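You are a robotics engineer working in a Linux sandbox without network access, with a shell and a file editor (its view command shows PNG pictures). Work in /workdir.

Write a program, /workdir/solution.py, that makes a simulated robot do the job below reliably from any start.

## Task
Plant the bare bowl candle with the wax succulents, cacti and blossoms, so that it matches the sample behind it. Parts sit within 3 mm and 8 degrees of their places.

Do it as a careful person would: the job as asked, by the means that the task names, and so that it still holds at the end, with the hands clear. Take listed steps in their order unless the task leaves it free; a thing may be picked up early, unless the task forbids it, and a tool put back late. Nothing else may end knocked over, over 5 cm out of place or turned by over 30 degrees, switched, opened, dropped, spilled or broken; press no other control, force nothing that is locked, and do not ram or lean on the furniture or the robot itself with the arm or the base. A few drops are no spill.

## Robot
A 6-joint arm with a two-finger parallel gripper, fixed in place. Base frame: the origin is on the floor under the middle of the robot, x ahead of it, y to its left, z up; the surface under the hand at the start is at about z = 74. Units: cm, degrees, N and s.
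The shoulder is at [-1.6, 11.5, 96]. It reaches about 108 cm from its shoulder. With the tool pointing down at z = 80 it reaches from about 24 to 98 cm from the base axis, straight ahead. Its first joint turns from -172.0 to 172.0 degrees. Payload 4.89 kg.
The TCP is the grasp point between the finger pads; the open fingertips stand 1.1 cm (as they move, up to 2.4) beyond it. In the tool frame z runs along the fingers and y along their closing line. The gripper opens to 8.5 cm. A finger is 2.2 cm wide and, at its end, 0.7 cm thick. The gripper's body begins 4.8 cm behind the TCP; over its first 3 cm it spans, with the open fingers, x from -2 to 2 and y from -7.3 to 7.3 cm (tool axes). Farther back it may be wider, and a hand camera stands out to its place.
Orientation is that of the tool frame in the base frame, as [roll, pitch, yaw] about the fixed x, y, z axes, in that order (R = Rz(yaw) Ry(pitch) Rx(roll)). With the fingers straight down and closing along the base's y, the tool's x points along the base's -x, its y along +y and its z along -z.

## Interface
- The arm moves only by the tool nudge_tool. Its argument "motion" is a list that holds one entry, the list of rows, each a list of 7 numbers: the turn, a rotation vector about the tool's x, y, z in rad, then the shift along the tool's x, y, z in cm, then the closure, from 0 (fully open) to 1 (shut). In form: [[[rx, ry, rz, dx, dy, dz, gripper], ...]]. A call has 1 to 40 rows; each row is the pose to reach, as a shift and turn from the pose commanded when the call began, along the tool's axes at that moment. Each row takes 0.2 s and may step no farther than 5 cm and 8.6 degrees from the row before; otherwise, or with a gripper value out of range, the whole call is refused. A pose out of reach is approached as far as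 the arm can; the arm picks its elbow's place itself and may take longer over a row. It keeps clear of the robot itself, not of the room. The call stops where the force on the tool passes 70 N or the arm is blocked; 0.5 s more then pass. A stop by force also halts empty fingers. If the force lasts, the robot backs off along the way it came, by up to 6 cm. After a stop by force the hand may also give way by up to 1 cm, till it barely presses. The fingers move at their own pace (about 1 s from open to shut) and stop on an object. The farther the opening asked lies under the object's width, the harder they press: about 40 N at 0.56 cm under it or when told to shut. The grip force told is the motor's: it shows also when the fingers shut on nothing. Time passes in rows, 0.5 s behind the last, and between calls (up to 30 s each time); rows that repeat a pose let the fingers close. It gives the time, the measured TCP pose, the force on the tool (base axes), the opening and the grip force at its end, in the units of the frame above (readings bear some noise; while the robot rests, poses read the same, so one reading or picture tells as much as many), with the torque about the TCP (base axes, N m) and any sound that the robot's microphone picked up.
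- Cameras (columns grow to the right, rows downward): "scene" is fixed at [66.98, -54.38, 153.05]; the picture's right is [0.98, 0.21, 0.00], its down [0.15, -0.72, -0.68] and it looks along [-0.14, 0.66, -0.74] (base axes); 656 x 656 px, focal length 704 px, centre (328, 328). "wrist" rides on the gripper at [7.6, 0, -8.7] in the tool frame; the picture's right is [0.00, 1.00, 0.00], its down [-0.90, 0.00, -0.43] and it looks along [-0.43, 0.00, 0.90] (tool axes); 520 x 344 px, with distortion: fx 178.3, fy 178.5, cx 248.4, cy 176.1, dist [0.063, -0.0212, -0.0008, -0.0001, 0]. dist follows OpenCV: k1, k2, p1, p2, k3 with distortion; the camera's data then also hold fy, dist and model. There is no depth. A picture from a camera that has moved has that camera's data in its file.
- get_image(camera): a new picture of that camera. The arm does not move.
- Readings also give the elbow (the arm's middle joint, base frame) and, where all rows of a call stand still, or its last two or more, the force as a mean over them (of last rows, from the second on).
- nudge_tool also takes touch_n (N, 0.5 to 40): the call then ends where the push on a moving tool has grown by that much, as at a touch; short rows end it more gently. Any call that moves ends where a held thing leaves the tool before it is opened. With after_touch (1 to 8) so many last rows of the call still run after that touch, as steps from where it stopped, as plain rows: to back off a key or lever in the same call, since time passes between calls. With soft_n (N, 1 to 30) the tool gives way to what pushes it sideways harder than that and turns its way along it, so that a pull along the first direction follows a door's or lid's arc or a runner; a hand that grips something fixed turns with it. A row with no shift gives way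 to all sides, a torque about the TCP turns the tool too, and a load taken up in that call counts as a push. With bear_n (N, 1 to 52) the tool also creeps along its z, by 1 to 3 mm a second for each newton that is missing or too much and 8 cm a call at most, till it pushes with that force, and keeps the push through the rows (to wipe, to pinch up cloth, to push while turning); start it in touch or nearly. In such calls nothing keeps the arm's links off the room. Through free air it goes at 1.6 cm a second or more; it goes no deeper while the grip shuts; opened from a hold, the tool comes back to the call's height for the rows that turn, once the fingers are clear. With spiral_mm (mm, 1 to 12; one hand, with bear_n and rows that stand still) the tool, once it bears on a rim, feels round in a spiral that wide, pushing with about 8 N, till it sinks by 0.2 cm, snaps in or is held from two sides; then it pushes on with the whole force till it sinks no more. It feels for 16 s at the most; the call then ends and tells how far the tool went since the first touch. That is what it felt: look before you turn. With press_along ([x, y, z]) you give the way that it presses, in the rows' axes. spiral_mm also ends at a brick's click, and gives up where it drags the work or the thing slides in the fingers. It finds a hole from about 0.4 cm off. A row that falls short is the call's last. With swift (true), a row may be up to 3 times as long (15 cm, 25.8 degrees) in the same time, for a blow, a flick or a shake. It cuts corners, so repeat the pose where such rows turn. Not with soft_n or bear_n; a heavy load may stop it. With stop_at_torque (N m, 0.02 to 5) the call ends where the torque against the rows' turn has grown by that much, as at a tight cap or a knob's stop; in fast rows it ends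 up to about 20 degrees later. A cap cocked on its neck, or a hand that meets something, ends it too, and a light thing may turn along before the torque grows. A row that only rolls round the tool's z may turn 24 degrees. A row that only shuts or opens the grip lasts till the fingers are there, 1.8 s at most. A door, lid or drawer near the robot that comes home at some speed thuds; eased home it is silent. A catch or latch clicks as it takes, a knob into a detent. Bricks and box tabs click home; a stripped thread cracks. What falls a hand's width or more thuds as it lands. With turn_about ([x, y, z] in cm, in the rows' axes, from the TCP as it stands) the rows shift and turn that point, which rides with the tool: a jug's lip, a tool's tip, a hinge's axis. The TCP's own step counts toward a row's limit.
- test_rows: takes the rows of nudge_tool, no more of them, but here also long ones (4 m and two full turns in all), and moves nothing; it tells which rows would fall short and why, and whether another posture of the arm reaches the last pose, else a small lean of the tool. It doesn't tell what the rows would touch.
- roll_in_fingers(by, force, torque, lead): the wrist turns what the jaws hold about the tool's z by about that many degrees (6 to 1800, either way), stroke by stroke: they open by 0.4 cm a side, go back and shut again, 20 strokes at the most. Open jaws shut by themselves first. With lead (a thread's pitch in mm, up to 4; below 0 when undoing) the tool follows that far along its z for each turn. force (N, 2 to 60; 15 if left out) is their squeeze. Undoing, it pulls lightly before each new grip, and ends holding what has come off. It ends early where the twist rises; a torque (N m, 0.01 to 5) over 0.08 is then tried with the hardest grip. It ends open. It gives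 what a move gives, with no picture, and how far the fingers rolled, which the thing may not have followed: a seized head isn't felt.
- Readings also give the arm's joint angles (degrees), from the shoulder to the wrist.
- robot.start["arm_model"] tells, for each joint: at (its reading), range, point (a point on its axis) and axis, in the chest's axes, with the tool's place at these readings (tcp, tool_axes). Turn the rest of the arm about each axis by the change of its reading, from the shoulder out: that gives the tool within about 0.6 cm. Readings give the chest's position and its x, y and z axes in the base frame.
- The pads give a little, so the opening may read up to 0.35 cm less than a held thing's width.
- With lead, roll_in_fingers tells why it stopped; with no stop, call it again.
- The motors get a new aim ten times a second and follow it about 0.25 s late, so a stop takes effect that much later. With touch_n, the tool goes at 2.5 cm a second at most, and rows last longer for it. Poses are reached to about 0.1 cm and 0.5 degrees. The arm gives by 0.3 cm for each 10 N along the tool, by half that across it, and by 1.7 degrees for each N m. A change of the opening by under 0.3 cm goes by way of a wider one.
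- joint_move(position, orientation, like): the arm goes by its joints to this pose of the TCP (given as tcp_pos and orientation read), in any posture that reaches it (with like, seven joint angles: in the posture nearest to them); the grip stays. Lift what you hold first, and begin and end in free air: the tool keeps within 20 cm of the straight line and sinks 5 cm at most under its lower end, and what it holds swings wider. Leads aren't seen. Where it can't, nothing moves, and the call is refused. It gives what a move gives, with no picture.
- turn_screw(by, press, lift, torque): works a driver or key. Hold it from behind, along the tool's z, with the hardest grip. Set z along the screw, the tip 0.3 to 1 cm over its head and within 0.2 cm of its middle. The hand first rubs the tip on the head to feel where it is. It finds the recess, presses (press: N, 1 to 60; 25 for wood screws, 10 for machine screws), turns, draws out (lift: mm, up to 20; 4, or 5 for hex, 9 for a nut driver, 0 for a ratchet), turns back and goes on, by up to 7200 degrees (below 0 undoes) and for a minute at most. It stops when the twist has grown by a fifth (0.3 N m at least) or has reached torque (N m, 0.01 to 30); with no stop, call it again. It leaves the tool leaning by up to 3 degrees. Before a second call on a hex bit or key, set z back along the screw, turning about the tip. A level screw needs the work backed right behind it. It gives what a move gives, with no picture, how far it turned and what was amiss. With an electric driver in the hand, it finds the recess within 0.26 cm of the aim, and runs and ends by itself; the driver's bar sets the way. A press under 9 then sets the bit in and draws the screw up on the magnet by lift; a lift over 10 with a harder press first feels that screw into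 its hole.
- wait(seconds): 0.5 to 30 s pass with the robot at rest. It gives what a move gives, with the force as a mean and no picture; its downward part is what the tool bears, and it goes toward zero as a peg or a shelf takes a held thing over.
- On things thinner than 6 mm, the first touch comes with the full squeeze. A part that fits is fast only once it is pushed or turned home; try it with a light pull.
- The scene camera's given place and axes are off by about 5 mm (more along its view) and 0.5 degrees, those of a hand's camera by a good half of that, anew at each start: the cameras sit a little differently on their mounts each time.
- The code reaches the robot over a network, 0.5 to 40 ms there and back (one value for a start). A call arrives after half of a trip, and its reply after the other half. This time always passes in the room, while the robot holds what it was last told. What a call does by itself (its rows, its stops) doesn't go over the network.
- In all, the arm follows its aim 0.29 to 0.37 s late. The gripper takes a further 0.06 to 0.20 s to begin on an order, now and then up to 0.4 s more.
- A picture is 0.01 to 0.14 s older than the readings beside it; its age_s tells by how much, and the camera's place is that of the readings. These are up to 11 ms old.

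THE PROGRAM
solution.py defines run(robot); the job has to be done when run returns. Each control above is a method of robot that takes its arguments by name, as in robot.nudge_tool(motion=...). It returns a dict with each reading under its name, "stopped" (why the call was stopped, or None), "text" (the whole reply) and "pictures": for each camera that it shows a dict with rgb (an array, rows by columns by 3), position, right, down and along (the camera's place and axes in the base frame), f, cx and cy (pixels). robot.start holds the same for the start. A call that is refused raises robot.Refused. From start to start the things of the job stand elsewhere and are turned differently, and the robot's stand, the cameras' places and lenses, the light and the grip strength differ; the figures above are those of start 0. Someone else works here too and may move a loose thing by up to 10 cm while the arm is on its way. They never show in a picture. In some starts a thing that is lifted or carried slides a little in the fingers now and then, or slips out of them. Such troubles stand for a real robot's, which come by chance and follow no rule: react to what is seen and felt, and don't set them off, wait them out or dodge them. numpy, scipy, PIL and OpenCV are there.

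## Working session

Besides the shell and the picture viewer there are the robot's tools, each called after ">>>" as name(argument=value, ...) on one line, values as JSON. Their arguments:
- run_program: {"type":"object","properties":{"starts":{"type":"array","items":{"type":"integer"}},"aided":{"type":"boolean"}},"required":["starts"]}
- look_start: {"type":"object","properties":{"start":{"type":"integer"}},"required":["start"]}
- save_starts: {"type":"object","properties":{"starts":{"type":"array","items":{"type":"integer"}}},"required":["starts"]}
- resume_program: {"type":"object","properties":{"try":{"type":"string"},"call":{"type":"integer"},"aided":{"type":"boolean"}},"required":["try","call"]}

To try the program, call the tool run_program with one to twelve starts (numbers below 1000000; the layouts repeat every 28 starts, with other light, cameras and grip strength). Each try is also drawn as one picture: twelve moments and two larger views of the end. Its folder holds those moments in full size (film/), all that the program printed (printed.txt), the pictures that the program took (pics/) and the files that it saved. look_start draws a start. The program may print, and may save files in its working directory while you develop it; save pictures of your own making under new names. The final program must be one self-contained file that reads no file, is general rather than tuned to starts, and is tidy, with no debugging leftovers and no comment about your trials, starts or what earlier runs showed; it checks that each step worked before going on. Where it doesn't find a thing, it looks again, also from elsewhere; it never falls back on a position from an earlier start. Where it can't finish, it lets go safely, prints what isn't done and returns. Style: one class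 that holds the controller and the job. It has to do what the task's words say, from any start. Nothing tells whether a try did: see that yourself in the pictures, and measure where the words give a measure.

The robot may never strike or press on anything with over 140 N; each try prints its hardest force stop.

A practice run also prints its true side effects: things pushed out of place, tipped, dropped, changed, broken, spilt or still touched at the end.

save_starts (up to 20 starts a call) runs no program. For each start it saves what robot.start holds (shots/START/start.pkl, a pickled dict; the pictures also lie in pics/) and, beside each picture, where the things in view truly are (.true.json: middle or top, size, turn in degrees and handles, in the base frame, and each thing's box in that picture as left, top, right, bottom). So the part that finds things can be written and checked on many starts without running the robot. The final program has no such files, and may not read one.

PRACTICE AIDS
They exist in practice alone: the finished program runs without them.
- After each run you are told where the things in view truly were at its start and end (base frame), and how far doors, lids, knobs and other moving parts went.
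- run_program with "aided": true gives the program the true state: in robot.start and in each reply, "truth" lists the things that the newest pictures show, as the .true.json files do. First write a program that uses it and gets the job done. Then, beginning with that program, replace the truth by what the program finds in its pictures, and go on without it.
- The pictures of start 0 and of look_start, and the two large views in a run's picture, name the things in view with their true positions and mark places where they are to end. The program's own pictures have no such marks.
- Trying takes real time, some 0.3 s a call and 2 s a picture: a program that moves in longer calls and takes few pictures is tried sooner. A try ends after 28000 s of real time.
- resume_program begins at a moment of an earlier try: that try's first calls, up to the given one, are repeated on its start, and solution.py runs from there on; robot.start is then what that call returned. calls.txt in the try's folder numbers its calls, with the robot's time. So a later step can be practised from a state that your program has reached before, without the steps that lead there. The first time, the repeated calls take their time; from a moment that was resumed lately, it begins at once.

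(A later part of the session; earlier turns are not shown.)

```bash
cd /workdir; sed -n 128,175p runs/024_start541/log.txt | cut -c1-200; cat src/80_job.py
```

```text
 451   771     touch at 1.90 () xy [-0.04, 0.01] w 3.05 inhand [-0.04, -0.01, -0.01] tilt 0
 455   778   put seat lean -0 gap 2.41 tilt 0 err [-0.0, 0.0, -0.01] true tilt 0 yaw 1
 458   780   SPIN green column cactus -0.2857142857142857 err 0 [0.27, -0.49, 17.58]
 464   787 seen green column cactus [0.11, 0.03, 0.0] tilt 0 err [0.03, 0.03, -0.01] true tilt 0
 470   794 seen pink blossom [8.52, 17.06, -2.9] tilt 0 err [0.06, 0.05, 0.04] true tilt 0
 472   797   SPIN pink blossom 0.0 err 0 [0.49, -0.32, 12.2]
 477   806   pick lean 0.0 gap 0.92 skew 0 w 2.56 inhand [0.06, -0.01, -0.06] tilt 1
 480   811   FAULT drop pink blossom [8.48, 17.01, 12.26]
 481   812    text: heard: thud
 482   814   PUT FAILED seat lean -0 gap 0.59 tilt 0 err [0.56, -1.95, 1.44] true tilt 180 yaw 172
 492   830 seen green column cactus [0.11, 0.03, 0.0] tilt 0 err [0.03, 0.03, -0.01] true tilt 0
 498   839 seen pink blossom [7.96, 18.99, -3.4] tilt 180 err [0.01, -0.02, 0.04] true tilt 180
 503   851   pick lean -62.0 gap 0.22 skew 0 w 2.40 inhand [0.08, -0.04, 0.04] tilt 177
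 503   851   FAULT slide [-0.45, -0.0, 0.41]
 507   858   grip  u -0.12 cost 0.39 w 2.40 inhand [-0.4, -0.05, 0.47] tilt 73
 509   866     touch at 1.72 (3.0, 0.1) xy [-0.01, -0.08] w 2.40 inhand [-0.4, -0.05, 0.47] tilt 73
 512   873   put table lean 44 gap 0.22 tilt 73 err [-0.04, 0.77, 1.23] true tilt 0 yaw -24
 518   882 seen green column cactus [0.11, 0.04, 0.0] tilt 0 err [0.04, 0.04, -0.01] true tilt 0
 524   890 seen pink blossom [-19.98, 29.41, -5.2] tilt 0 err [-0.03, 0.03, -0.06] true tilt 0
 526   893   SPIN pink blossom 0.0 err -24 [0.29, 0.39, 12.33]
 531   904   pick lean 0.0 gap 0.15 skew 0 w 2.51 inhand [-0.02, -0.04, -0.06] tilt 0
 535   912   grip  u 0.03 cost 0.28 w 2.51 inhand [0.03, 0.02, 0.05] tilt 0
 541   925   put seat lean -0 gap 0.15 tilt 0 err [0.04, 0.04, -0.06] true tilt 0 yaw -24
 544   928   SPIN pink blossom -2.0 err -26 [0.29, -0.41, 12.31]
 550   934 seen pink ball cactus [6.17, -2.6, 0.0] tilt 0 err [-0.01, -0.11, -0.01] true tilt 0
 556   941 seen white blossom [-7.41, -25.99, -2.9] tilt 0 err [0.08, 0.01, 0.04] true tilt 0
 558   944   SPIN white blossom 0.0 err 0 [0.2, -0.42, 12.23]
 563   954   pick lean 0.0 gap 0.96 skew 0 w 2.49 inhand [0.1, 0.04, -0.06] tilt 1
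 567   960   grip  u 0.03 cost 0.25 w 2.49 inhand [0.03, 0.08, -0.01] tilt 1
 573   974   put seat lean -0 gap 0.38 tilt 0 err [-0.01, -0.01, -0.06] true tilt 0 yaw 1
 576   978   SPIN white blossom 0.0 err 1 [-0.2, -0.39, 12.32]
 588   994 seen pink blossom [0.13, 0.03, 7.1] tilt 180 err [0.05, 0.03, -0.06] true tilt 0
 600  1008 seen green column cactus [0.11, 0.04, 0.0] tilt 0 err [0.04, 0.04, -0.01] true tilt 0
 606  1014 seen pink blossom [0.12, 0.02, 6.2] tilt 0 err [0.05, 0.02, -0.06] true tilt 0
 608  1017   SPIN pink blossom -2.0 err -26 [0.24, -0.34, 12.28]
 620  1032 seen pink blossom [0.14, 0.03, 7.1] tilt 180 err [0.06, 0.03, -0.06] true tilt 0
 626  1039 seen green column cactus [0.16, 0.01, 0.0] tilt 0 err [0.09, 0.01, -0.01] true tilt 0
 632  1045 seen pink blossom [0.11, 0.02, 6.2] tilt 0 err [0.04, 0.02, -0.06] true tilt 0
 634  1048   SPIN pink blossom 0.0 err -24 [0.37, -0.34, 12.34]
 646  1062 seen pink blossom [0.13, 0.02, 7.1] tilt 180 err [0.06, 0.02, -0.06] true tilt 0
 648  1066 YAWS [1, 0, 0, -1, -2, 0, 0, 0, 1, -24, 1] TILTS [0, 0, 0, 0, 0, 0, 0, 0, 0, 0, 0]

    # ------------------------------------------------------------------ looking round

    def look_from(self, camera, heading, lean=0.0):
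        """A picture from a place of the hand camera, or from as near to it as is safe."""
        self.opening = FULL_OPENING
        turn = self.frame(heading, lean)
        for shift in range(0, 32, 4):
            wanted = camera + shift * self.direction(self.bearing(self.origin - camera)) - turn @ CAMERA_PLACE
            tcps = np.array([self.within_reach(wanted + lift * UP, turn) for lift in range(16)])
            gaps = self.clearance(tcps, np.tile(turn, (len(tcps), 1, 1)), self.hand(FULL_OPENING))
            if gaps.max() > 1.0:
                break
        tcp = tcps[np.minimum(gaps, 2.0).argmax()]
        if not (self.travel(tcp, turn) or self.travel(tcp, turn)):
            self.unfold()
            self.travel(tcp, turn)
        return self.look()

    def look_down(self, point, height):
        """A picture from straight above a point, with the hand swung to a side where it has room."""
        camera = point + height * UP
        headings, leans = self.homeward(point) + np.array([0, 70, -70, 140]), np.array([0, 0, 0, -10])
        turns = self.frame(headings, leans)
        gaps = self.clearance(camera - turns @ CAMERA_PLACE, turns, self.hand(FULL_OPENING))
        best = np.minimum(gaps, 2.0).argmax() if gaps.max() > -9 else -1
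        return self.look_from(camera, headings[best], leans[best])

    def study_sample(self):
        heading, views = self.bearing(-self.axes[:, 0]), []
        for spots in ([(13, -10, 27), (13, 12, 27)], [(17, 0, 29), (8, -20, 28)], [(8, 22, 28), (2, 0, 30)]):
            views += [self.look_from(self.to_world(spot), heading, 10) for spot in spots]
            if self.read_sample(views):
                corners = self.sample.middle + 5 * self.direction(self.sample.heading + np.arange(45, 360, 90))
                self.read_patterns([self.look_down(corner, 16) for corner in corners])
                return views
        raise RuntimeError("the sample could not be read")

    def search(self, parts, views=()):
        """Look over the table, first round the board and then farther out, till the parts are found."""
        views, heading = list(views), self.bearing(-self.axes[:, 0])
        rounds = ([(3, 12), (3, 32), (-15, 32), (-15, 12), (-15, -12), (-15, -32), (3, -32), (3, -12)],
                  [(12, -24), (8, -44), (-10, -44), (-30, -40), (-30, -20), (-12, 0), (-30, 20), (-30, 40), (-10, 44),
                   (8, 44), (12, 24)])
        for part in parts:
            part.base = None
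        for spots in rounds:
            views += [self.look_from(self.to_world([*spot, 22]), heading) for spot in spots]
            for part in sorted(parts, key=lambda part: -part.kind.top):
                if part.base is None:
                    self.locate(part, views)
            if all(part.base is not None for part in parts):
                return

    def observe(self, point, wanted):
        """Look closely at a place from three sides or more and update the parts there; the names of those seen."""
        heading = self.bearing(self.base - point)
        out, side = -self.direction(heading), self.direction(heading + 90)
        if (self.aim - point) @ side < 0:
            side = -side
        views, seen = [], set()
        for offsets in ([(2, 11), (-11, 0), (2, -11)], [(-7, -9), (4, 0), (-7, 9)]):
            views += [self.look_from(point + a * out + b * side + 17.5 * UP, heading) for a, b in offsets]
            for part in sorted(self.parts, key=lambda part: -part.kind.top):
                sought = any(part is other for other in wanted)
                if (sought or not part.done) and self.locate(part, views, point, thorough=sought):
                    seen.add(part.name)
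            if all(part.name in seen for part in wanted):
                return seen
        return seen | {part.name for part in wanted if part.done and self.shows(part, views)}

    def shows(self, part, views):
        """Whether a planted part's colour shows in its place."""
        guise = part.guises[0]
        heights = np.outer(np.linspace(0.45, 0.85, 12), part.kind.top * UP)
        points = part.base + heights + 0.6 * guise.outline[6] * self.direction(150 * np.arange(12))
        return self.share(views, points, [list(COLOURS).index(guise.colour)]) > 0.4

    def misfit(self, part, view, shifts=0.0):
        """How badly a picture fits the pose that a part is thought to have, or that pose shifted."""
        guise = part.guise
        normals = self.outline(view, guise.colour, self.middle_of(part), guise.reach + 0.3 * np.max(shifts))
        slopes = np.degrees(np.arcsin(np.clip(normals @ part.axis, -1, 1)))
        misses = (part.base + shifts - view.place) @ normals.T + np.interp(slopes, SLOPES, guise.outline)
        return np.log1p((misses / 0.15) ** 2).sum(-1) / max(len(normals), 1) + 9 * (len(normals) < 5)

    def watch(self, part):
        """Follow a part with the hand camera till it rests.  If it creeps on steadily instead, its velocity."""
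        level = -self.hover(part.kind, part.base[None], part.axis[None])[0] * UP
        middle = place = self.middle_of(part) + level
        track = []
        for _ in range(40):
            now = self.robot.wait(seconds=2.0)["time"]
            view = self.look()
            rays = np.array([blob.ray for blob in self.blobs(view, part.guise.colour)]).reshape(-1, 3)
            misses = self.off_ray(view, rays, place)
            if not (misses < 6).any():
                break
            ray = rays[misses.argmin()]
            place = view.place + ray * (middle[2] - view.place[2]) / min(ray[2], -0.1)
            track.append([*place, now])
            velocities = [step[:3] / step[3] for step in np.diff(track[-3:], axis=0)]
            if velocities and np.linalg.norm(velocities[-1]) < 0.03:
                break
            if len(velocities) == 2 and np.linalg.norm(np.subtract(*velocities)) < 0.3 * np.linalg.norm(velocities[1]):
                part.base = part.base + level + place - middle
                shifts = 0.06 * np.mgrid[-12:13, -12:13, 0:1].reshape(3, -1).T
                part.base = part.base + shifts[self.misfit(part, view, shifts).argmin()]
                return np.mean(velocities, axis=0)
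        return None

    def measure_spin(self, part):
        part.spin = self.spin_of(part, self.look_down(part.base, part.kind.top + 12))

    def hole_near(self, view, point):
        """The mouth of the hole that a picture shows near a point, or None."""
        spots = self.dark_spots(view)
        if len(spots):
            mouths = self.on_level(view, spots, point[2] - 0.05) + 0.05 * UP
            nearest = mouths[np.linalg.norm(mouths - point, axis=1).argmin()]
            if np.linalg.norm(nearest - point) < 0.8:
                return nearest
        return None

    def track_bowl(self):
        """Look whether the bowl has been moved; its holes tell while most of them are bare."""
        heading = self.bearing(self.axes[:, 0]) + self.bowl_twist
        view = self.look_from(self.to_world([-8, 0, 24]), heading + 180)
        found = self.match_holes(view, self.origin[2])
        if found:
            self.bowl_shift = found.middle - self.origin
            self.bowl_twist += (found.heading - heading + 22.5) % 45 - 22.5

    # ------------------------------------------------------------------ handling

    def gripping(self):
        return self.width > self.opening + 0.15

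    def lower(self, tcp, touch=4.0, step=0.16):
        """Sink gently to a point or a touch; how far above the point the tool ended."""
        self.move(tcp, step=step, touch_n=touch)
        return self.tcp[2] - tcp[2]

    def withdraw(self, height=HOVER):
        self.move(self.aim + 2.0 * UP, step=0.6)
        self.move(self.within_reach(self.aim + (height - 2.0) * UP, self.wanted_turn), step=1.5)

    def let_go(self, rows=2):
        """Open the fingers a little, keep them there for some rows to steady the part, and rise."""
        self.opening = min(max(self.width, self.opening) + 2 * FINGER_ROOM, FULL_OPENING)
        self.stay(rows)
        self.held = None
        self.withdraw(HOVER + 1.5)

    def approach(self, part, hold):
        """Bring the open fingers over a part, or ahead of it if it creeps.

        Returns the TCP for the grip; None if there is no way or the part has to be looked at anew.
        """
        wide = self.hand(part.kind.width + 2.4)
        roomy = part.doubts and self.clearance(hold.tcp[None], hold.turn[None], wide, part, (0, 1.2, 2.6))[0] > 0.2
        self.opening = part.kind.width + (2.4 if roomy else 2 * FINGER_ROOM)
        if not self.travel(hold.tcp + HOVER * UP, hold.turn):
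            part.missed.append(hold.turn)
            return None
        if part.guise.colour == "white" or self.misfit(part, self.look()) < 1.3:
            return hold.tcp
        velocity = self.watch(part)
        if velocity is None:
            part.doubts += 1
            return hold.tcp if part.doubts > 2 else None
        part.base = part.base + GRIP_DELAY * velocity
        tcps, gaps, _ = self.rate_grips(part, hold.turn[None], hold.height, hold.waist)
        if self.clearance(tcps, hold.turn[None], wide, part, (0, 1.2, 2.6))[0] > 0.2:
            self.opening = part.kind.width + 2.4
        return tcps[0] if gaps[0] > 0 and self.move(tcps[0] + HOVER * UP) else None

    def grip(self, part, hold):
        """Take hold of a part; False if it was not as it had been seen."""
        tcp = self.approach(part, hold)
        if tcp is None:
            return False
        if self.lower(tcp + 1.0 * UP, 6.0, 0.45) < 0.4 and self.lower(tcp, 5.0, 0.25) < 0.35:
            self.opening = part.kind.width - SQUEEZE
            self.stay(3)
            if self.gripping():
                waist = (part.base + hold.height * part.axis - self.tcp) @ self.turn * [1, 0, 1]
                axis = self.unit(part.axis @ self.turn * [1, 0, 1])
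                self.held = Record(part=part, hold=hold, base=waist - hold.height * axis, axis=axis)
                part.done, part.doubts, part.missed = False, 0, []
                return True
        part.missed.append(hold.turn)
        self.let_go()
        return False

    def follow_hand(self):
        """Give the held part the pose that it has in the hand."""
        part = self.held.part
        part.base, part.axis = self.tcp + self.turn @ self.held.base, self.turn @ self.held.axis

    def check_grip(self, view):
        """Allow for a slide of the held part across the line of sight; False if it sits quite otherwise."""
        self.follow_hand()
        sight = self.unit((self.middle_of(self.held.part) - view.place) @ self.turn)
        slides = np.outer(np.arange(-1.2, 1.21, 0.03), np.cross([0, 1, 0], sight))
        misfits = self.misfit(self.held.part, view, slides @ self.turn.T)
        slide = slides[misfits.argmin()]
        if misfits.min() > (1.9 if self.held.part.kind is BLOSSOM else 1.5) or np.linalg.norm(slide) > 0.95:
            return False
        if np.linalg.norm(slide) > 0.22:
            self.held.base = self.held.base + slide
        return True

    def insert(self, tcp):
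        """Put the held part's stem into the hole under it: push as long as it sinks, feel round if it does not."""
        self.lower(tcp + (STEM + 0.8) * UP, 5.0, 0.45)
        self.lower(tcp - 0.9 * UP)
        seated, before = max(tcp[2] + 0.5, self.tcp[2] - 0.65), np.inf
        down = list(map(float, -UP @ self.aim_turn))
        for _ in range(3):
            if self.gripping() and self.tcp[2] > seated:
                rows, search = (6, {}) if self.tcp[2] < before - 0.25 else (2, {"spiral_mm": 6})
                before = self.tcp[2]
                self.stay(rows, bear_n=9, press_along=down, **search)
        return tcp[2] - 0.75 < self.tcp[2] <= seated

    def thread(self, tcp):
        """Slip the held blossom over the wick under it, trying again close by if it meets the tip."""
        above = tcp + (WICK + 0.6) * UP
        self.lower(above, 5.0, 0.45)
        offsets = np.vstack([np.zeros(3), 0.2 * self.direction(np.arange(0, 360, 60)),
                             0.42 * self.direction(np.arange(15, 360, 30))])
        for offset in offsets:
            self.move(above + offset, step=0.4)
            if self.lower(tcp + offset - 0.1 * UP, 3.0, 0.14) < 0.8 or not self.gripping():
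                return True
        return False

    def put(self, plan):
        """Lift the held part, carry it to its place and let go; False if it was lost or did not go in."""
        held = self.held
        self.withdraw()
        axis = plan.turn @ held.axis if plan.place == "table" else UP
        base = plan.waist - plan.hold.height * axis
        if not (self.gripping() and self.travel(base - plan.turn @ held.base + (HOVER + 1.5) * UP, plan.turn)):
            return False
        view = self.look()
        known = self.check_grip(view)
        if plan.place != "table" and held.part.kind.stem:
            mouth = self.hole_near(view, base)
            if mouth is not None:
                self.bowl_shift = self.bowl_shift + (mouth - base) * (plan.place == "seat")
                base = mouth
        tcp = base - plan.turn @ held.base
        if plan.place == "table":
            self.lower(tcp + (1.0 if known else 3.5) * UP, 5.0, 0.45)
            self.lower(tcp - 2.0 * UP, 3.0, 0.1)
        elif not (known and (self.insert(tcp) if held.part.kind.stem else self.thread(tcp))):
            return False
        if not self.gripping():
            return False
        held.part.base, held.part.axis = base, axis
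        self.let_go(14 if plan.place == "table" else 2)
        return True

    def rid_hand(self):
        """After a failed move: lay the part on the table if it is still held, and note where to look for it."""
        part = self.held.part
        plan = self.gripping() and self.plan(part)
        if plan and self.put(plan):
            return
        if self.gripping():
            self.lower(self.aim - 25 * UP, 3.0, 0.25)
        self.follow_hand()
        part.base = np.r_[part.base[:2], self.floor(part.base, part.kind) + 1.0]
        self.let_go()
        self.robot.wait(seconds=5.0)

    def carry(self, part, plan):
        """Make a planned move and see how it went.  A planted part that needs a slight turn gets it where it is."""
        if not (plan and self.grip(part, plan.hold)):
            return
        if plan.place == "seat" and self.in_place(part) and abs(part.spin) < 15:
            self.move(part.base + plan.turn @ self.turn.T @ (self.tcp - part.base), plan.turn, rest=1)
            self.let_go()
        elif not self.put(plan):
            unseated = plan.place == "seat" and part.kind.stem and self.gripping()
            self.rid_hand()
            if unseated:
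                self.track_bowl()
            return
        part.spin = self.wrap(part.spin + self.attitude(plan.hold.turn)[0] - self.attitude(plan.turn)[0])
        if plan.place == "seat" and self.misfit(part, self.look()) < 1.3:
            self.measure_spin(part)
            part.done = self.turned_right(part)

    # ------------------------------------------------------------------ the job

    @staticmethod
    def ready(part):
        return part.carrier is None or part.carrier.done

    def uncovered(self, parts):
        """Those of the parts that wear no blossom."""
        return [part for part in parts if not any(other.done and other.carrier is part for other in self.parts)]

    def in_place(self, part):
        """A part that stands upright at the right level over its hole or wick sits in it."""
        if part.base is None or part.axis[2] < 1 or not self.ready(part):
            return False
        offset = part.base - self.seat(part)
        return np.hypot(*offset[:2]) < 0.7 and abs(offset[2]) < 0.5

    @staticmethod
    def turned_right(part):
        """Whether a planted part is turned as in the sample; after two corrections it is left as it is."""
        return abs(part.spin) < 5 or part.twists >= 2

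    def find(self, part):
        """Look closely at a part; if it is not where it was, search for it first."""
        for _ in range(2):
            if part.base is not None and part.name in self.observe(self.middle_of(part), [part]):
                if part.axis[2] == 1:
                    self.measure_spin(part)
                return True
            self.search([part])
            if part.base is None:
                break
        return False

    def inspect(self, parts):
        """Check that planted parts sit in their places."""
        seen = self.observe(np.mean([self.middle_of(part) for part in parts], axis=0), parts)
        for part in parts:
            part.done = part.name in seen and self.in_place(part)
        return all(part.done for part in parts)

    def advance(self, part):
        """Bring a part one move nearer to its place, after clearing away what hems it in."""
        part.moves += 1
        if part.carrier and not self.in_place(part) and not self.inspect([part.carrier]):
            return
        for cleared in range(5):
            if not self.find(part):
                return
            planted = self.in_place(part)
            part.done = planted and self.turned_right(part)
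            if part.done:
                return
            part.twists += planted
            plan = self.plan(part)
            other = self.blocker(part, plan) if cleared < 4 and not planted else None
            if other is None:
                break
            other.moves += 1
            in_turn = other.kind.stage == part.kind.stage and self.ready(other) and not other.done
            if self.find(other):
                self.carry(other, self.plan(other, aside=not in_turn))
        self.carry(part, plan)

    def work(self):
        views = self.calibrate()
        views += self.study_sample()
        self.search(self.parts, views)
        for _ in range(3):
            for _ in range(2):
                if missing := [part for part in self.parts if part.base is None]:
                    self.search(missing)
            while waiting := [part for part in self.parts if not part.done and part.base is not None
                              and part.moves < MOST_MOVES and self.ready(part)]:
                self.advance(waiting[0])
            if planted := self.uncovered([part for part in self.parts if part.done]):
                self.inspect(planted)
            if all(part.done for part in self.parts):
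                return

    def finish(self):
        """Leave the hand empty and clear of everything."""
        if self.held:
            self.rid_hand()
        if self.sample:
            self.look_from(self.to_world([-24, 0, 32]), self.bearing(-self.axes[:, 0]))

    def run(self):
        for step in (self.work, self.finish):
            try:
                step()
            except (RuntimeError, self.robot.Refused) as error:
                print(f"Stopped: {error}")
        undone = [part.name for part in self.parts if not part.done or abs(part.spin) > 8]
        print("Not as in the sample: " + ", ".join(undone) if undone else "All parts are planted as in the sample.")
```

```bash
cd /workdir; cat src/10_head.py src/20_parts.py src/55_pose.py
```

```text
"""Plant the bare bowl candle so that it matches the sample behind it.

The hand camera is calibrated on the holes of the bowl.  Parts are found by colour and their
poses fitted to their outlines.  Parts that do not stand upright are turned over in steps and
stood in a holder.  Then succulents, cacti and blossoms are planted, each turned about its axis
as in the sample, and checked.  Lengths are in cm, angles in degrees.
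"""
from types import SimpleNamespace as Record

import cv2
import numpy as np
from scipy.ndimage import gaussian_filter1d
from scipy.optimize import least_squares, linear_sum_assignment
from scipy.spatial.transform import Rotation

UP = np.array([0.0, 0.0, 1.0])

# The arm's links and the hand camera (tool axes).
UPPER_ARM, FOREARM, SIDE_OFFSET, WRIST_OFFSET, TOOL_LENGTH = 42.5, 39.2, 13.4, 10.0, 24.2
FULL_OPENING = 8.5
CAMERA_PLACE = np.array([7.6, 0.0, -8.7])
CAMERA_AXIS = np.array([-0.43, 0.0, 0.903])

# The rough height of the wax above the floor; it is measured at the start.
WAX_LEVEL = 79.0

# The kit, from the middle of the wax: x toward the sample, y to the left, z up.
RING_RADIUS, WAX_RADIUS, BOWL_RADIUS, BOWL_TOP = 6.6, 9.4, 10.0, 0.5
BOARD_X, BOARD_Y, BOARD_TOP, TABLE_TOP = (-13.5, 12.5), (-34.0, 34.0), -4.3, -5.2
TABLE_X, TABLE_Y = (-44.0, 37.0), (-62.0, 62.0)
HOLDERS = [(-7.5, -17), (0.5, -17), (8.5, -17), (0.5, -26),
           (-7.5, 17), (0.5, 17), (-7.5, 26), (0.5, 26), (8.5, 26)]
HOLDER_RADIUS, HOLDER_TOP = 1.2, -2.7
POSTS = [(-7.5, -26), (8.5, 17)]
POST_RADIUS, POST_TOP = 0.65, -2.9
SAMPLE_WAX, PLINTH_HALF, PLINTH_TOP = 3.1, 10.2, -1.2


# Colours of the wax: lowest and highest hue, least saturation.
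COLOURS = {"red": (-12, 6, 0.42), "orange": (18, 35, 0.55), "yellow": (39, 64, 0.42),
           "green": (92, 150, 0.33), "teal": (160, 192, 0.37), "blue": (198, 230, 0.35),
           "purple": (248, 295, 0.26), "pink": (-48, -12, 0.27)}
CLAY, DARK = len(COLOURS), len(COLOURS) + 1
WAX_COLOUR = np.array([1.0, 0.96, 0.86])

# The kinds of part.  Heights count along the axis from the base, where the stem begins.
# stage: its turn in the job; profile: (radius, height) of the body; top: where its wick begins;
# waists: where it can be gripped; depths: how far the fingertips may pass a waist; shifts: how far
# beside the middle of the pads the waist may sit; skew: how far off square the fingers may close;
# rests: for tilts at which it can be laid down, how many moves it still takes from there;
# face: the stretch of the profile that shows its leaves or ribs; repeats: how often these repeat in a turn.
STEM, STEM_RADIUS, WICK = 1.2, 0.25, 1.75
SUCCULENT = Record(name="succulent", stage=0, width=3.56, top=2.3, stem=STEM, wick=0.0,
                   profile=np.array([(1.1, 0.0), (1.8, 0.58), (1.8, 1.33), (0.76, 2.3)]),
                   waists=(0.95,), depths=(0.33, 0.6, 0.9), shifts=(0.0, -0.45, 0.45), skew=36,
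                   rests={49: 2.0, 60: 2.05, 68.5: 2.2, 73: 2.7, 137: 3.3}, face=((0.5, 2.05), (1.8, 1.1)), repeats=1)
BALL = Record(name="ball cactus", stage=1, width=3.67, top=3.0, stem=STEM, wick=WICK,
              profile=np.array([(1.4, 0.0), (1.85, 0.9), (1.85, 1.55), (1.45, 2.55), (0.7, 3.0)]),
              waists=(1.3,), depths=(0.5, 0.8, 1.1), shifts=(0.0, -0.45, 0.45), skew=90,
              rests={43: 3.2, 90: 2.0, 112: 3.0}, face=((1.45, 2.2), (1.85, 1.4)), repeats=14)
COLUMN = Record(name="column cactus", stage=1, width=2.93, top=6.2, stem=STEM, wick=WICK,
                profile=np.array([(1.3, 0.0), (1.5, 0.8), (1.5, 5.2), (0.7, 6.2)]),
                waists=(3.8, 2.9, 4.8, 2.0, 1.1), depths=(0.4, 0.8), shifts=(0.0, -0.45, 0.45), skew=18,
                rests={55: 3.0, 90: 2.0}, face=((1.2, 5.3), (1.5, 4.9)), repeats=14)
BLOSSOM = Record(name="blossom", stage=2, width=2.56, top=0.9, stem=0.0, wick=0.0,
                 profile=np.array([(0.6, 0.0), (1.3, 0.15), (1.3, 0.4), (0.5, 0.9)]),
                 waists=(0.3,), depths=(0.15, 0.4), shifts=(0.0, -0.45, 0.45, -0.75, 0.75), skew=16,
                 rests={0: 1.0, 40: 1.2, 60: 1.4, 73.5: 1.6}, face=((0.7, 0.6), (1.3, 0.3)), repeats=1)

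# The parts: colour, kind, and how far the coloured outline reaches from the base, every 15 degrees
# from down to up.  While the white blossom lies face up, it is followed by its yellow hub.
HUB_OUTLINE = [-0.5, -0.38, -0.22, -0.04, 0.13, 0.29, 0.48, 0.63, 0.76, 0.83, 0.87, 0.86, 0.8]
PETAL_OUTLINE = [0.0, 0.3, 0.6, 0.85, 1.08, 1.22, 1.33, 1.38, 1.34, 1.21, 1.04, 0.9, 0.85]
BALL_OUTLINE = [-0.05, 0.15, 0.48, 0.86, 1.1, 1.43, 1.77, 2.11, 2.41, 2.7, 2.97, 3.06, 3.08]
PARTS = [
    ("red", SUCCULENT, [-0.1, 0.1, 0.33, 0.58, 0.95, 1.5, 1.94, 2.25, 2.38, 2.34, 2.41, 2.42, 2.42]),
    ("yellow", SUCCULENT, [0.05, 0.29, 0.52, 0.89, 1.37, 1.65, 1.88, 2.04, 1.97, 1.97, 2.06, 2.1, 2.15]),
    ("green", SUCCULENT, [0.0, 0.26, 0.46, 0.61, 1.0, 1.53, 1.89, 2.1, 2.22, 2.21, 2.19, 2.26, 2.3]),
    ("teal", SUCCULENT, [-0.05, 0.2, 0.46, 0.68, 1.08, 1.45, 1.78, 1.95, 1.96, 1.98, 2.14, 2.22, 2.22]),
    ("blue", SUCCULENT, [-0.05, 0.18, 0.39, 0.65, 1.07, 1.58, 1.95, 2.17, 2.27, 2.31, 2.29, 2.27, 2.27]),
    ("purple", SUCCULENT, [0.05, 0.27, 0.48, 0.78, 1.24, 1.65, 1.96, 2.17, 2.19, 2.14, 2.15, 2.2, 2.22]),
    ("orange", BALL, BALL_OUTLINE),
    ("pink", BALL, BALL_OUTLINE),
    ("green", COLUMN, [-0.15, 0.1, 0.41, 0.71, 0.89, 1.14, 1.46, 2.68, 3.85, 4.89, 5.7, 6.14, 6.22]),
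    ("pink", BLOSSOM, PETAL_OUTLINE),
    ("white", BLOSSOM, PETAL_OUTLINE)]
SLOPES = np.arange(-90, 91, 15)
SPINS = np.arange(-180, 180, 2)
CONES = np.array([np.cos(np.radians(SLOPES)), np.sin(np.radians(SLOPES))])

# Handling: room beside a part for each open finger, how far under its width the grip is asked,
# the height from which a part or its place is approached, and the leans that the hand can take.
FINGER_ROOM, SQUEEZE, HOVER = 0.35, 0.62, 5.0
LEANS = np.array([-62, -54, -45, -36, -27, -18, -9, 0, 9, 18, 27, 36, 45, 50])

# The seconds from the last look at a part till the fingers shut, and how often a part is moved at the most.
GRIP_DELAY, MOST_MOVES = 6.0, 24

    # ------------------------------------------------------------------ poses of parts

    def floor(self, points, kind):
        """The height at which the kit would bear a part of this kind under the points."""
        kit = self.to_kit(points)[..., :2]
        on_board = np.all((kit > [BOARD_X[0], BOARD_Y[0]]) & (kit < [BOARD_X[1], BOARD_Y[1]]), axis=-1)
        z = np.where(np.linalg.norm(kit, axis=-1) < BOWL_RADIUS, 0.0, np.where(on_board, BOARD_TOP, TABLE_TOP))
        if kind.stem:
            seats = [(HOLDERS, HOLDER_TOP - STEM), (self.to_kit(self.holes())[:, :2], -STEM)]
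        else:
            seats = [(POSTS, POST_TOP)] + [([self.to_kit(p.base)[:2]], p.kind.top)
                                           for p in self.parts if p.done and p.kind.wick]
        for places, level in seats:
            z = np.where(np.linalg.norm(kit[..., None, :] - places, axis=-1).min(-1) < 0.65, level, z)
        return z + self.origin[2]

    @staticmethod
    def shape(kind):
        """The whole profile of a part, with its stem and wick."""
        return np.vstack([(STEM_RADIUS, -kind.stem), kind.profile, (0.1, kind.top + kind.wick)])

    def hover(self, kind, bases, axes):
        """How far parts in these poses would float above the floor."""
        shape = self.shape(kind)
        down = self.unit(axes * axes[:, 2:] - UP)
        points = bases[:, None] + shape[:, :1] * down[:, None] + shape[:, 1:] * axes[:, None]
        return (points[..., 2] - self.floor(points, kind)).min(1)

    def pin_evidence(self, view, kind, bases, axes):
        """How well a pale stem and wick show where these poses would put them."""
        pins = [(-h, 0.6, 1.0) for h in (0.6, 0.85, 1.1)]
        pins += [(kind.top + h, 0.4, 0.5) for h in (0.5, 1.0, 1.5) if kind.wick]
        evidence = np.zeros(len(axes))
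        for height, flank, weight in pins:
            points = bases + height * axes
            sight = self.unit(view.place - points)
            hidden = np.arctan2(kind.profile[:, 0], np.abs(kind.profile[:, 1] - height)).max()
            seen = -np.sign(height) * (sight * axes).sum(1) < np.cos(hidden + 0.1)
            side = flank * self.unit(np.cross(sight, axes))
            pixels = self.project(view, np.array([points, points + side, points - side]))
            pale = self.sample_image(self.maps(view).pale, pixels)
            evidence += weight * seen * (np.tanh((pale[0] - pale[1:].max(0)) / 0.04) - 0.25)
        return evidence

    def hub_evidence(self, view, kind, bases, axes):
        """How well a blossom's yellow hub shows from the front and stays hidden from behind in these poses."""
        hubs = bases + (kind.top - 0.15) * axes
        facing = (self.unit(view.place - hubs) * axes).sum(1)
        yellow = self.sample_image(self.maps(view).yellow, self.project(view, hubs))
        return np.clip(4 * facing + 1, -1, 1) * (6 * yellow - 2.5)

    def fit_pose(self, part, guise, views, middle, upright=False):
        """Fit a part near a point to its outlines, its pins or hub and the floor; None if too little shows."""
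        kind = part.kind
        views = sorted(views, key=lambda view: np.linalg.norm(view.place - middle))
        outlines = [(view, self.outline(view, guise.colour, middle, guise.reach)) for view in views]
        outlines = [(view, normals) for view, normals in outlines if len(normals) >= 8][:5]
        sights = np.array([self.unit(view.place - middle) for view, _ in outlines])
        if len(outlines) < 2 or (sights @ sights.T).min() > 0.97:
            return None
        normals = np.vstack([n for _, n in outlines])
        offsets = np.concatenate([n @ (view.place - middle) for view, n in outlines])
        design = np.c_[normals, np.ones(len(normals))]
        products = (design[:, :, None] * design[:, None]).reshape(-1, 16)
        evidence = self.pin_evidence if kind.stem else self.hub_evidence

        def best_of(axes):
            slopes = np.degrees(np.arcsin(np.clip(axes @ normals.T, -1, 1)))
            wanted = offsets - np.interp(slopes, SLOPES, guise.outline)
            weights = np.ones_like(wanted)
            for _ in range(5):
                x = np.linalg.solve((weights @ products).reshape(-1, 4, 4) + np.diag([1e-3, 1e-3, 1e-3, 5.0]),
                                    ((weights * wanted) @ design)[..., None])[..., 0]
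                misses = (x @ design.T - wanted) / 0.15
                weights = 1 / (1 + misses ** 2)
            bases = middle + x[:, :3]
            hover = self.hover(kind, bases, axes)
            misfit = np.log1p(misses ** 2).mean(1) + (x[:, 3] / 0.4) ** 2
            cost = 24 * len(outlines) * misfit + 5 * np.log1p((hover / np.where(hover > 0, 0.35, 0.25)) ** 2)
            cost -= 2 * sum(evidence(view, kind, bases, axes) for view, _ in outlines)
            i = cost.argmin()
            return Record(base=bases[i], axis=axes[i], misfit=misfit[i], hover=hover[i], cost=cost[i],
                          planes=len(normals), guise=guise)

        if upright or guise.outline is HUB_OUTLINE:
            return best_of(UP[None])
        count = np.arange(900)
        pose = best_of(self.direction(137.508 * count, np.degrees(np.arccos(1 - count / 449.5))))
        pose = best_of(self.unit(pose.axis + 0.025 * (np.indices((7, 7, 7)).reshape(3, -1).T - 3)))
        level = best_of(UP[None] if kind.stem else np.array([UP, -UP]))
        nearly_level = pose.axis @ level.axis > np.cos(np.radians(14 if kind.stem else 30))
        return level if nearly_level or level.cost < pose.cost + 5 else pose

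    @staticmethod
    def middle_of(part):
        return part.base + part.axis * part.kind.top / 2

    def sightings(self, part, guise, views):
        """Points where patches of the guise's colour and size meet in two views or more, best first."""
        seen = [(view, blob) for view in views for blob in self.blobs(view, guise.colour)]
        if len(seen) < 2:
            return []
        places, rays = np.array([view.place for view, _ in seen]), np.array([blob.ray for _, blob in seen])
        sizes = np.sqrt([blob.extent / np.pi for _, blob in seen])
        across = np.eye(3) - rays[:, :, None] * rays[:, None]
        i, j = np.nonzero(np.triu((rays @ rays.T < 0.985) & np.any(places[:, None] != places, axis=2)))
        pulls = across @ places[..., None]
        points = np.linalg.solve(across[i] + across[j], pulls[i] + pulls[j])[..., 0]
        kit, heights = self.to_kit(points)[:, :2], points[:, 2] - self.floor(points, part.kind)
        points = points[(heights > -0.5) & (heights < 4.5 + part.kind.top / 2)
                        & np.all((kit > [TABLE_X[0], TABLE_Y[0]]) & (kit < [TABLE_X[1] + 2, TABLE_Y[1]]), axis=1)
                        & (np.linalg.norm((points - self.sample.middle)[:, :2], axis=1) > BOWL_RADIUS + 0.3)]
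        offsets = points[:, None] - places
        misses = np.linalg.norm(np.cross(offsets, rays), axis=2)
        radii = (offsets * rays).sum(2) * sizes
        agree = (misses < 0.4 * guise.reach) & (radii > 0.5 * guise.outline[6]) & (radii < 0.75 * guise.reach)
        votes = (agree * (1 - misses / guise.reach)).sum(1) * (agree.sum(1) >= 2)
        found = []
        for k in np.argsort(-votes)[:np.count_nonzero(votes)]:
            if all(np.linalg.norm(points[k] - other) > 2.5 for other in found):
                found.append(points[k])
        return found[:8 if guise.colour == "white" else 5]

    def best_pose(self, part, guise, views, points):
        """The pose that fits best near one of the points and lies in no larger thing of that colour, or None."""
        rivals = [self.solid(other.base, other.axis, other.kind.profile) for other in self.parts
                  if other.colour == guise.colour and other.base is not None and other.guise.reach > guise.reach]
        if guise.colour == "white":
            rivals = self.stand_solids(0.25)
        poses = []
        for point in points:
            for _ in range(3):
                pose = self.fit_pose(part, guise, views, point)
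                if pose is None:
                    break
                point, before = pose.base + pose.axis * part.kind.top / 2, point
                if np.linalg.norm(point - before) < 0.3:
                    break
            if pose and pose.misfit < 0.95 and -0.8 < pose.hover < 3 \
                    and all(self.distance(rival, point) > 0 for rival in rivals):
                poses.append(pose)
        return min(poses, key=lambda pose: pose.misfit + 0.15 * abs(pose.hover) + 8 / pose.planes, default=None)

    def locate(self, part, views, around=None, thorough=True):
        """Take a part's pose from the views, anywhere or round a point; False if none fits."""
        best = None
        for guise in part.guises if thorough else [part.guise]:
            points = self.sightings(part, guise, views)
            if around is not None:
                points = [p for p in points if np.linalg.norm(p - around) < 13]
                if part.base is not None and np.linalg.norm((last := self.middle_of(part)) - around) < 11:
                    points = [last] + [p for p in points if np.linalg.norm(p - last) > 2.5]
            best = self.best_pose(part, guise, views, points) or best
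            if best and abs(best.hover) < 0.3:
                break
        if best:
            resting = abs(best.axis[2]) == 1 and abs(best.hover) < 0.45
            part.base, part.axis, part.guise = best.base - resting * best.hover * UP, best.axis, best.guise
        return best is not None

    def pattern(self, part, base, heading, view):
        """The leaves of an upright part as seen from above: rings of light and dark, counted from a heading."""
        face = np.linspace(*part.kind.face, 12)[..., None]
        points = base + face[:, :1] * self.direction(heading + SPINS) + face[:, 1:] * UP
        rgb = self.sample_image(view.rgb.astype(np.float32), self.project(view, points))
        if part.colour == "white":
            weights = np.full(3, 1 / 3)
        else:
            weights = np.cos(np.radians(np.mean(COLOURS[part.colour][:2]) - np.arange(0, 360, 120)))
        tone = np.log(np.maximum(rgb @ weights, 0) + 10)
        tone = np.tanh((tone - gaussian_filter1d(tone, 10, mode="wrap")) / 0.1)
        return tone / max(np.linalg.norm(tone), 1e-6)

    def spin_of(self, part, view):
        """How far an upright part has to be turned about its axis to look as it does in the sample.

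        A blossom looks nearly alike in many turns; of these, the one that is expected is preferred.
        """
        heading = self.bearing(self.axes[:, 0]) + self.bowl_twist
        bases = part.base + 0.06 * np.mgrid[-5:6, -5:6, 0:1].reshape(3, -1).T
        seen = np.fft.rfft([self.pattern(part, base, heading, view) for base in bases])
        fits = np.fft.fftshift(np.fft.irfft((np.fft.rfft(part.pattern) * seen.conj()).sum(1)).max(0))
        surprise = np.minimum(np.abs(self.wrap(SPINS - part.spin)), 40) * (part.kind is BLOSSOM)
        spin = SPINS[(fits - 0.004 * surprise).argmax()]
        return self.wrap(spin * part.kind.repeats) / part.kind.repeats

    # ------------------------------------------------------------------ the sample

    def share(self, views, points, labels):
        """How much of what the views show at points has one of the labels; the mean over the last axis."""
        shown, hits = 1e-6, 0.0
        for view in views:
            pixels = self.project(view, points)
            shown = shown + self.sample_image((self.maps(view).labels != DARK).astype(np.float32), pixels).sum(-1)
            hits = hits + self.sample_image(np.isin(self.maps(view).labels, labels).astype(np.float32), pixels).sum(-1)
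        return hits / shown

    def read_sample(self, views):
        """Find the sample, which part stands in which hole, and which cactus carries which blossom."""
        number = list(COLOURS).index
        ring = self.direction(np.arange(0, 360, 60))
        places = np.mgrid[16:42:0.7, -26:26:0.7, SAMPLE_WAX:SAMPLE_WAX + 0.5].reshape(3, -1).T
        best = (0.0,)
        for twist in range(-20, 21, 4):
            holes = self.to_world(places[:, None] + self.hole_pattern(np.zeros(3), twist))
            cover = self.share(views, holes[:, :, None] + 1.1 * (ring + UP), range(CLAY)).mean(1)
            best = max(best, (cover.max(), twist, holes[cover.argmax()]), key=lambda found: found[0])
        if best[0] < 0.75:
            return False
        _, twist, holes = best
        stemmed = [part for part in self.parts if part.kind.stem]
        rise = np.outer(np.linspace(0.3, 0.8, len(ring)), UP)
        scores = np.array([self.share(views, holes[:, None] + 0.7 * ring + p.kind.top * rise, [number(p.colour)])
                           for p in stemmed])
        chosen = linear_sum_assignment(-scores)
        if scores[chosen].min() < 0.3:
            return False
        pattern, found = [], []
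        for part, hole in zip(stemmed, chosen[1]):
            part.hole = hole
            pose = self.fit_pose(part, part.guise, views, holes[hole] + UP * part.kind.top / 2, upright=True)
            pattern.append(hole)
            found.append(pose.base if pose and pose.misfit < 0.95 else holes[hole])
        fit = least_squares(lambda x: (self.hole_pattern(np.r_[x[:2], 0], x[2])[pattern] - found)[:, :2].ravel(),
                            np.r_[holes[8, :2], self.bearing(self.axes[:, 0]) + twist], loss="cauchy", f_scale=0.2)
        self.sample = Record(middle=np.r_[fit.x[:2], holes[8, 2]], heading=fit.x[2])
        holes = self.hole_pattern(self.sample.middle, self.sample.heading)
        cacti = [part for part in stemmed if part.kind.wick]
        tops = np.array([holes[cactus.hole] + UP * cactus.kind.top for cactus in cacti])[:, None]
        hubs = self.share(views, tops + 0.25 * ring + 0.75 * UP, [number("yellow")])
        blossoms = [part for part in self.parts if part.kind is BLOSSOM]
        scores = np.array([(hubs + 0.1) * self.share(views, tops + 0.95 * ring + 0.45 * UP,
                                                     [-1 if b.colour == "white" else number(b.colour)])
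                           for b in blossoms])
        chosen = linear_sum_assignment(-scores)
        for blossom, cactus in zip(blossoms, chosen[1]):
            blossom.carrier = cacti[cactus]
        return scores[chosen].min() > 0.1

    def read_patterns(self, views):
        """Note how each part is turned in the sample.  Blossoms hide the cacti's ribs; these have a groove in front."""
        holes = self.hole_pattern(self.sample.middle, self.sample.heading)
        for part in self.parts:
            base = holes[part.carrier.hole] + part.carrier.kind.top * UP if part.carrier else holes[part.hole]
            view = max(views, key=lambda view: self.unit(view.place - base)[2])
            ribs = -np.cos(np.radians(part.kind.repeats * SPINS))
            part.pattern = ribs if part.kind.repeats > 1 else self.pattern(part, base, self.sample.heading, view)
```

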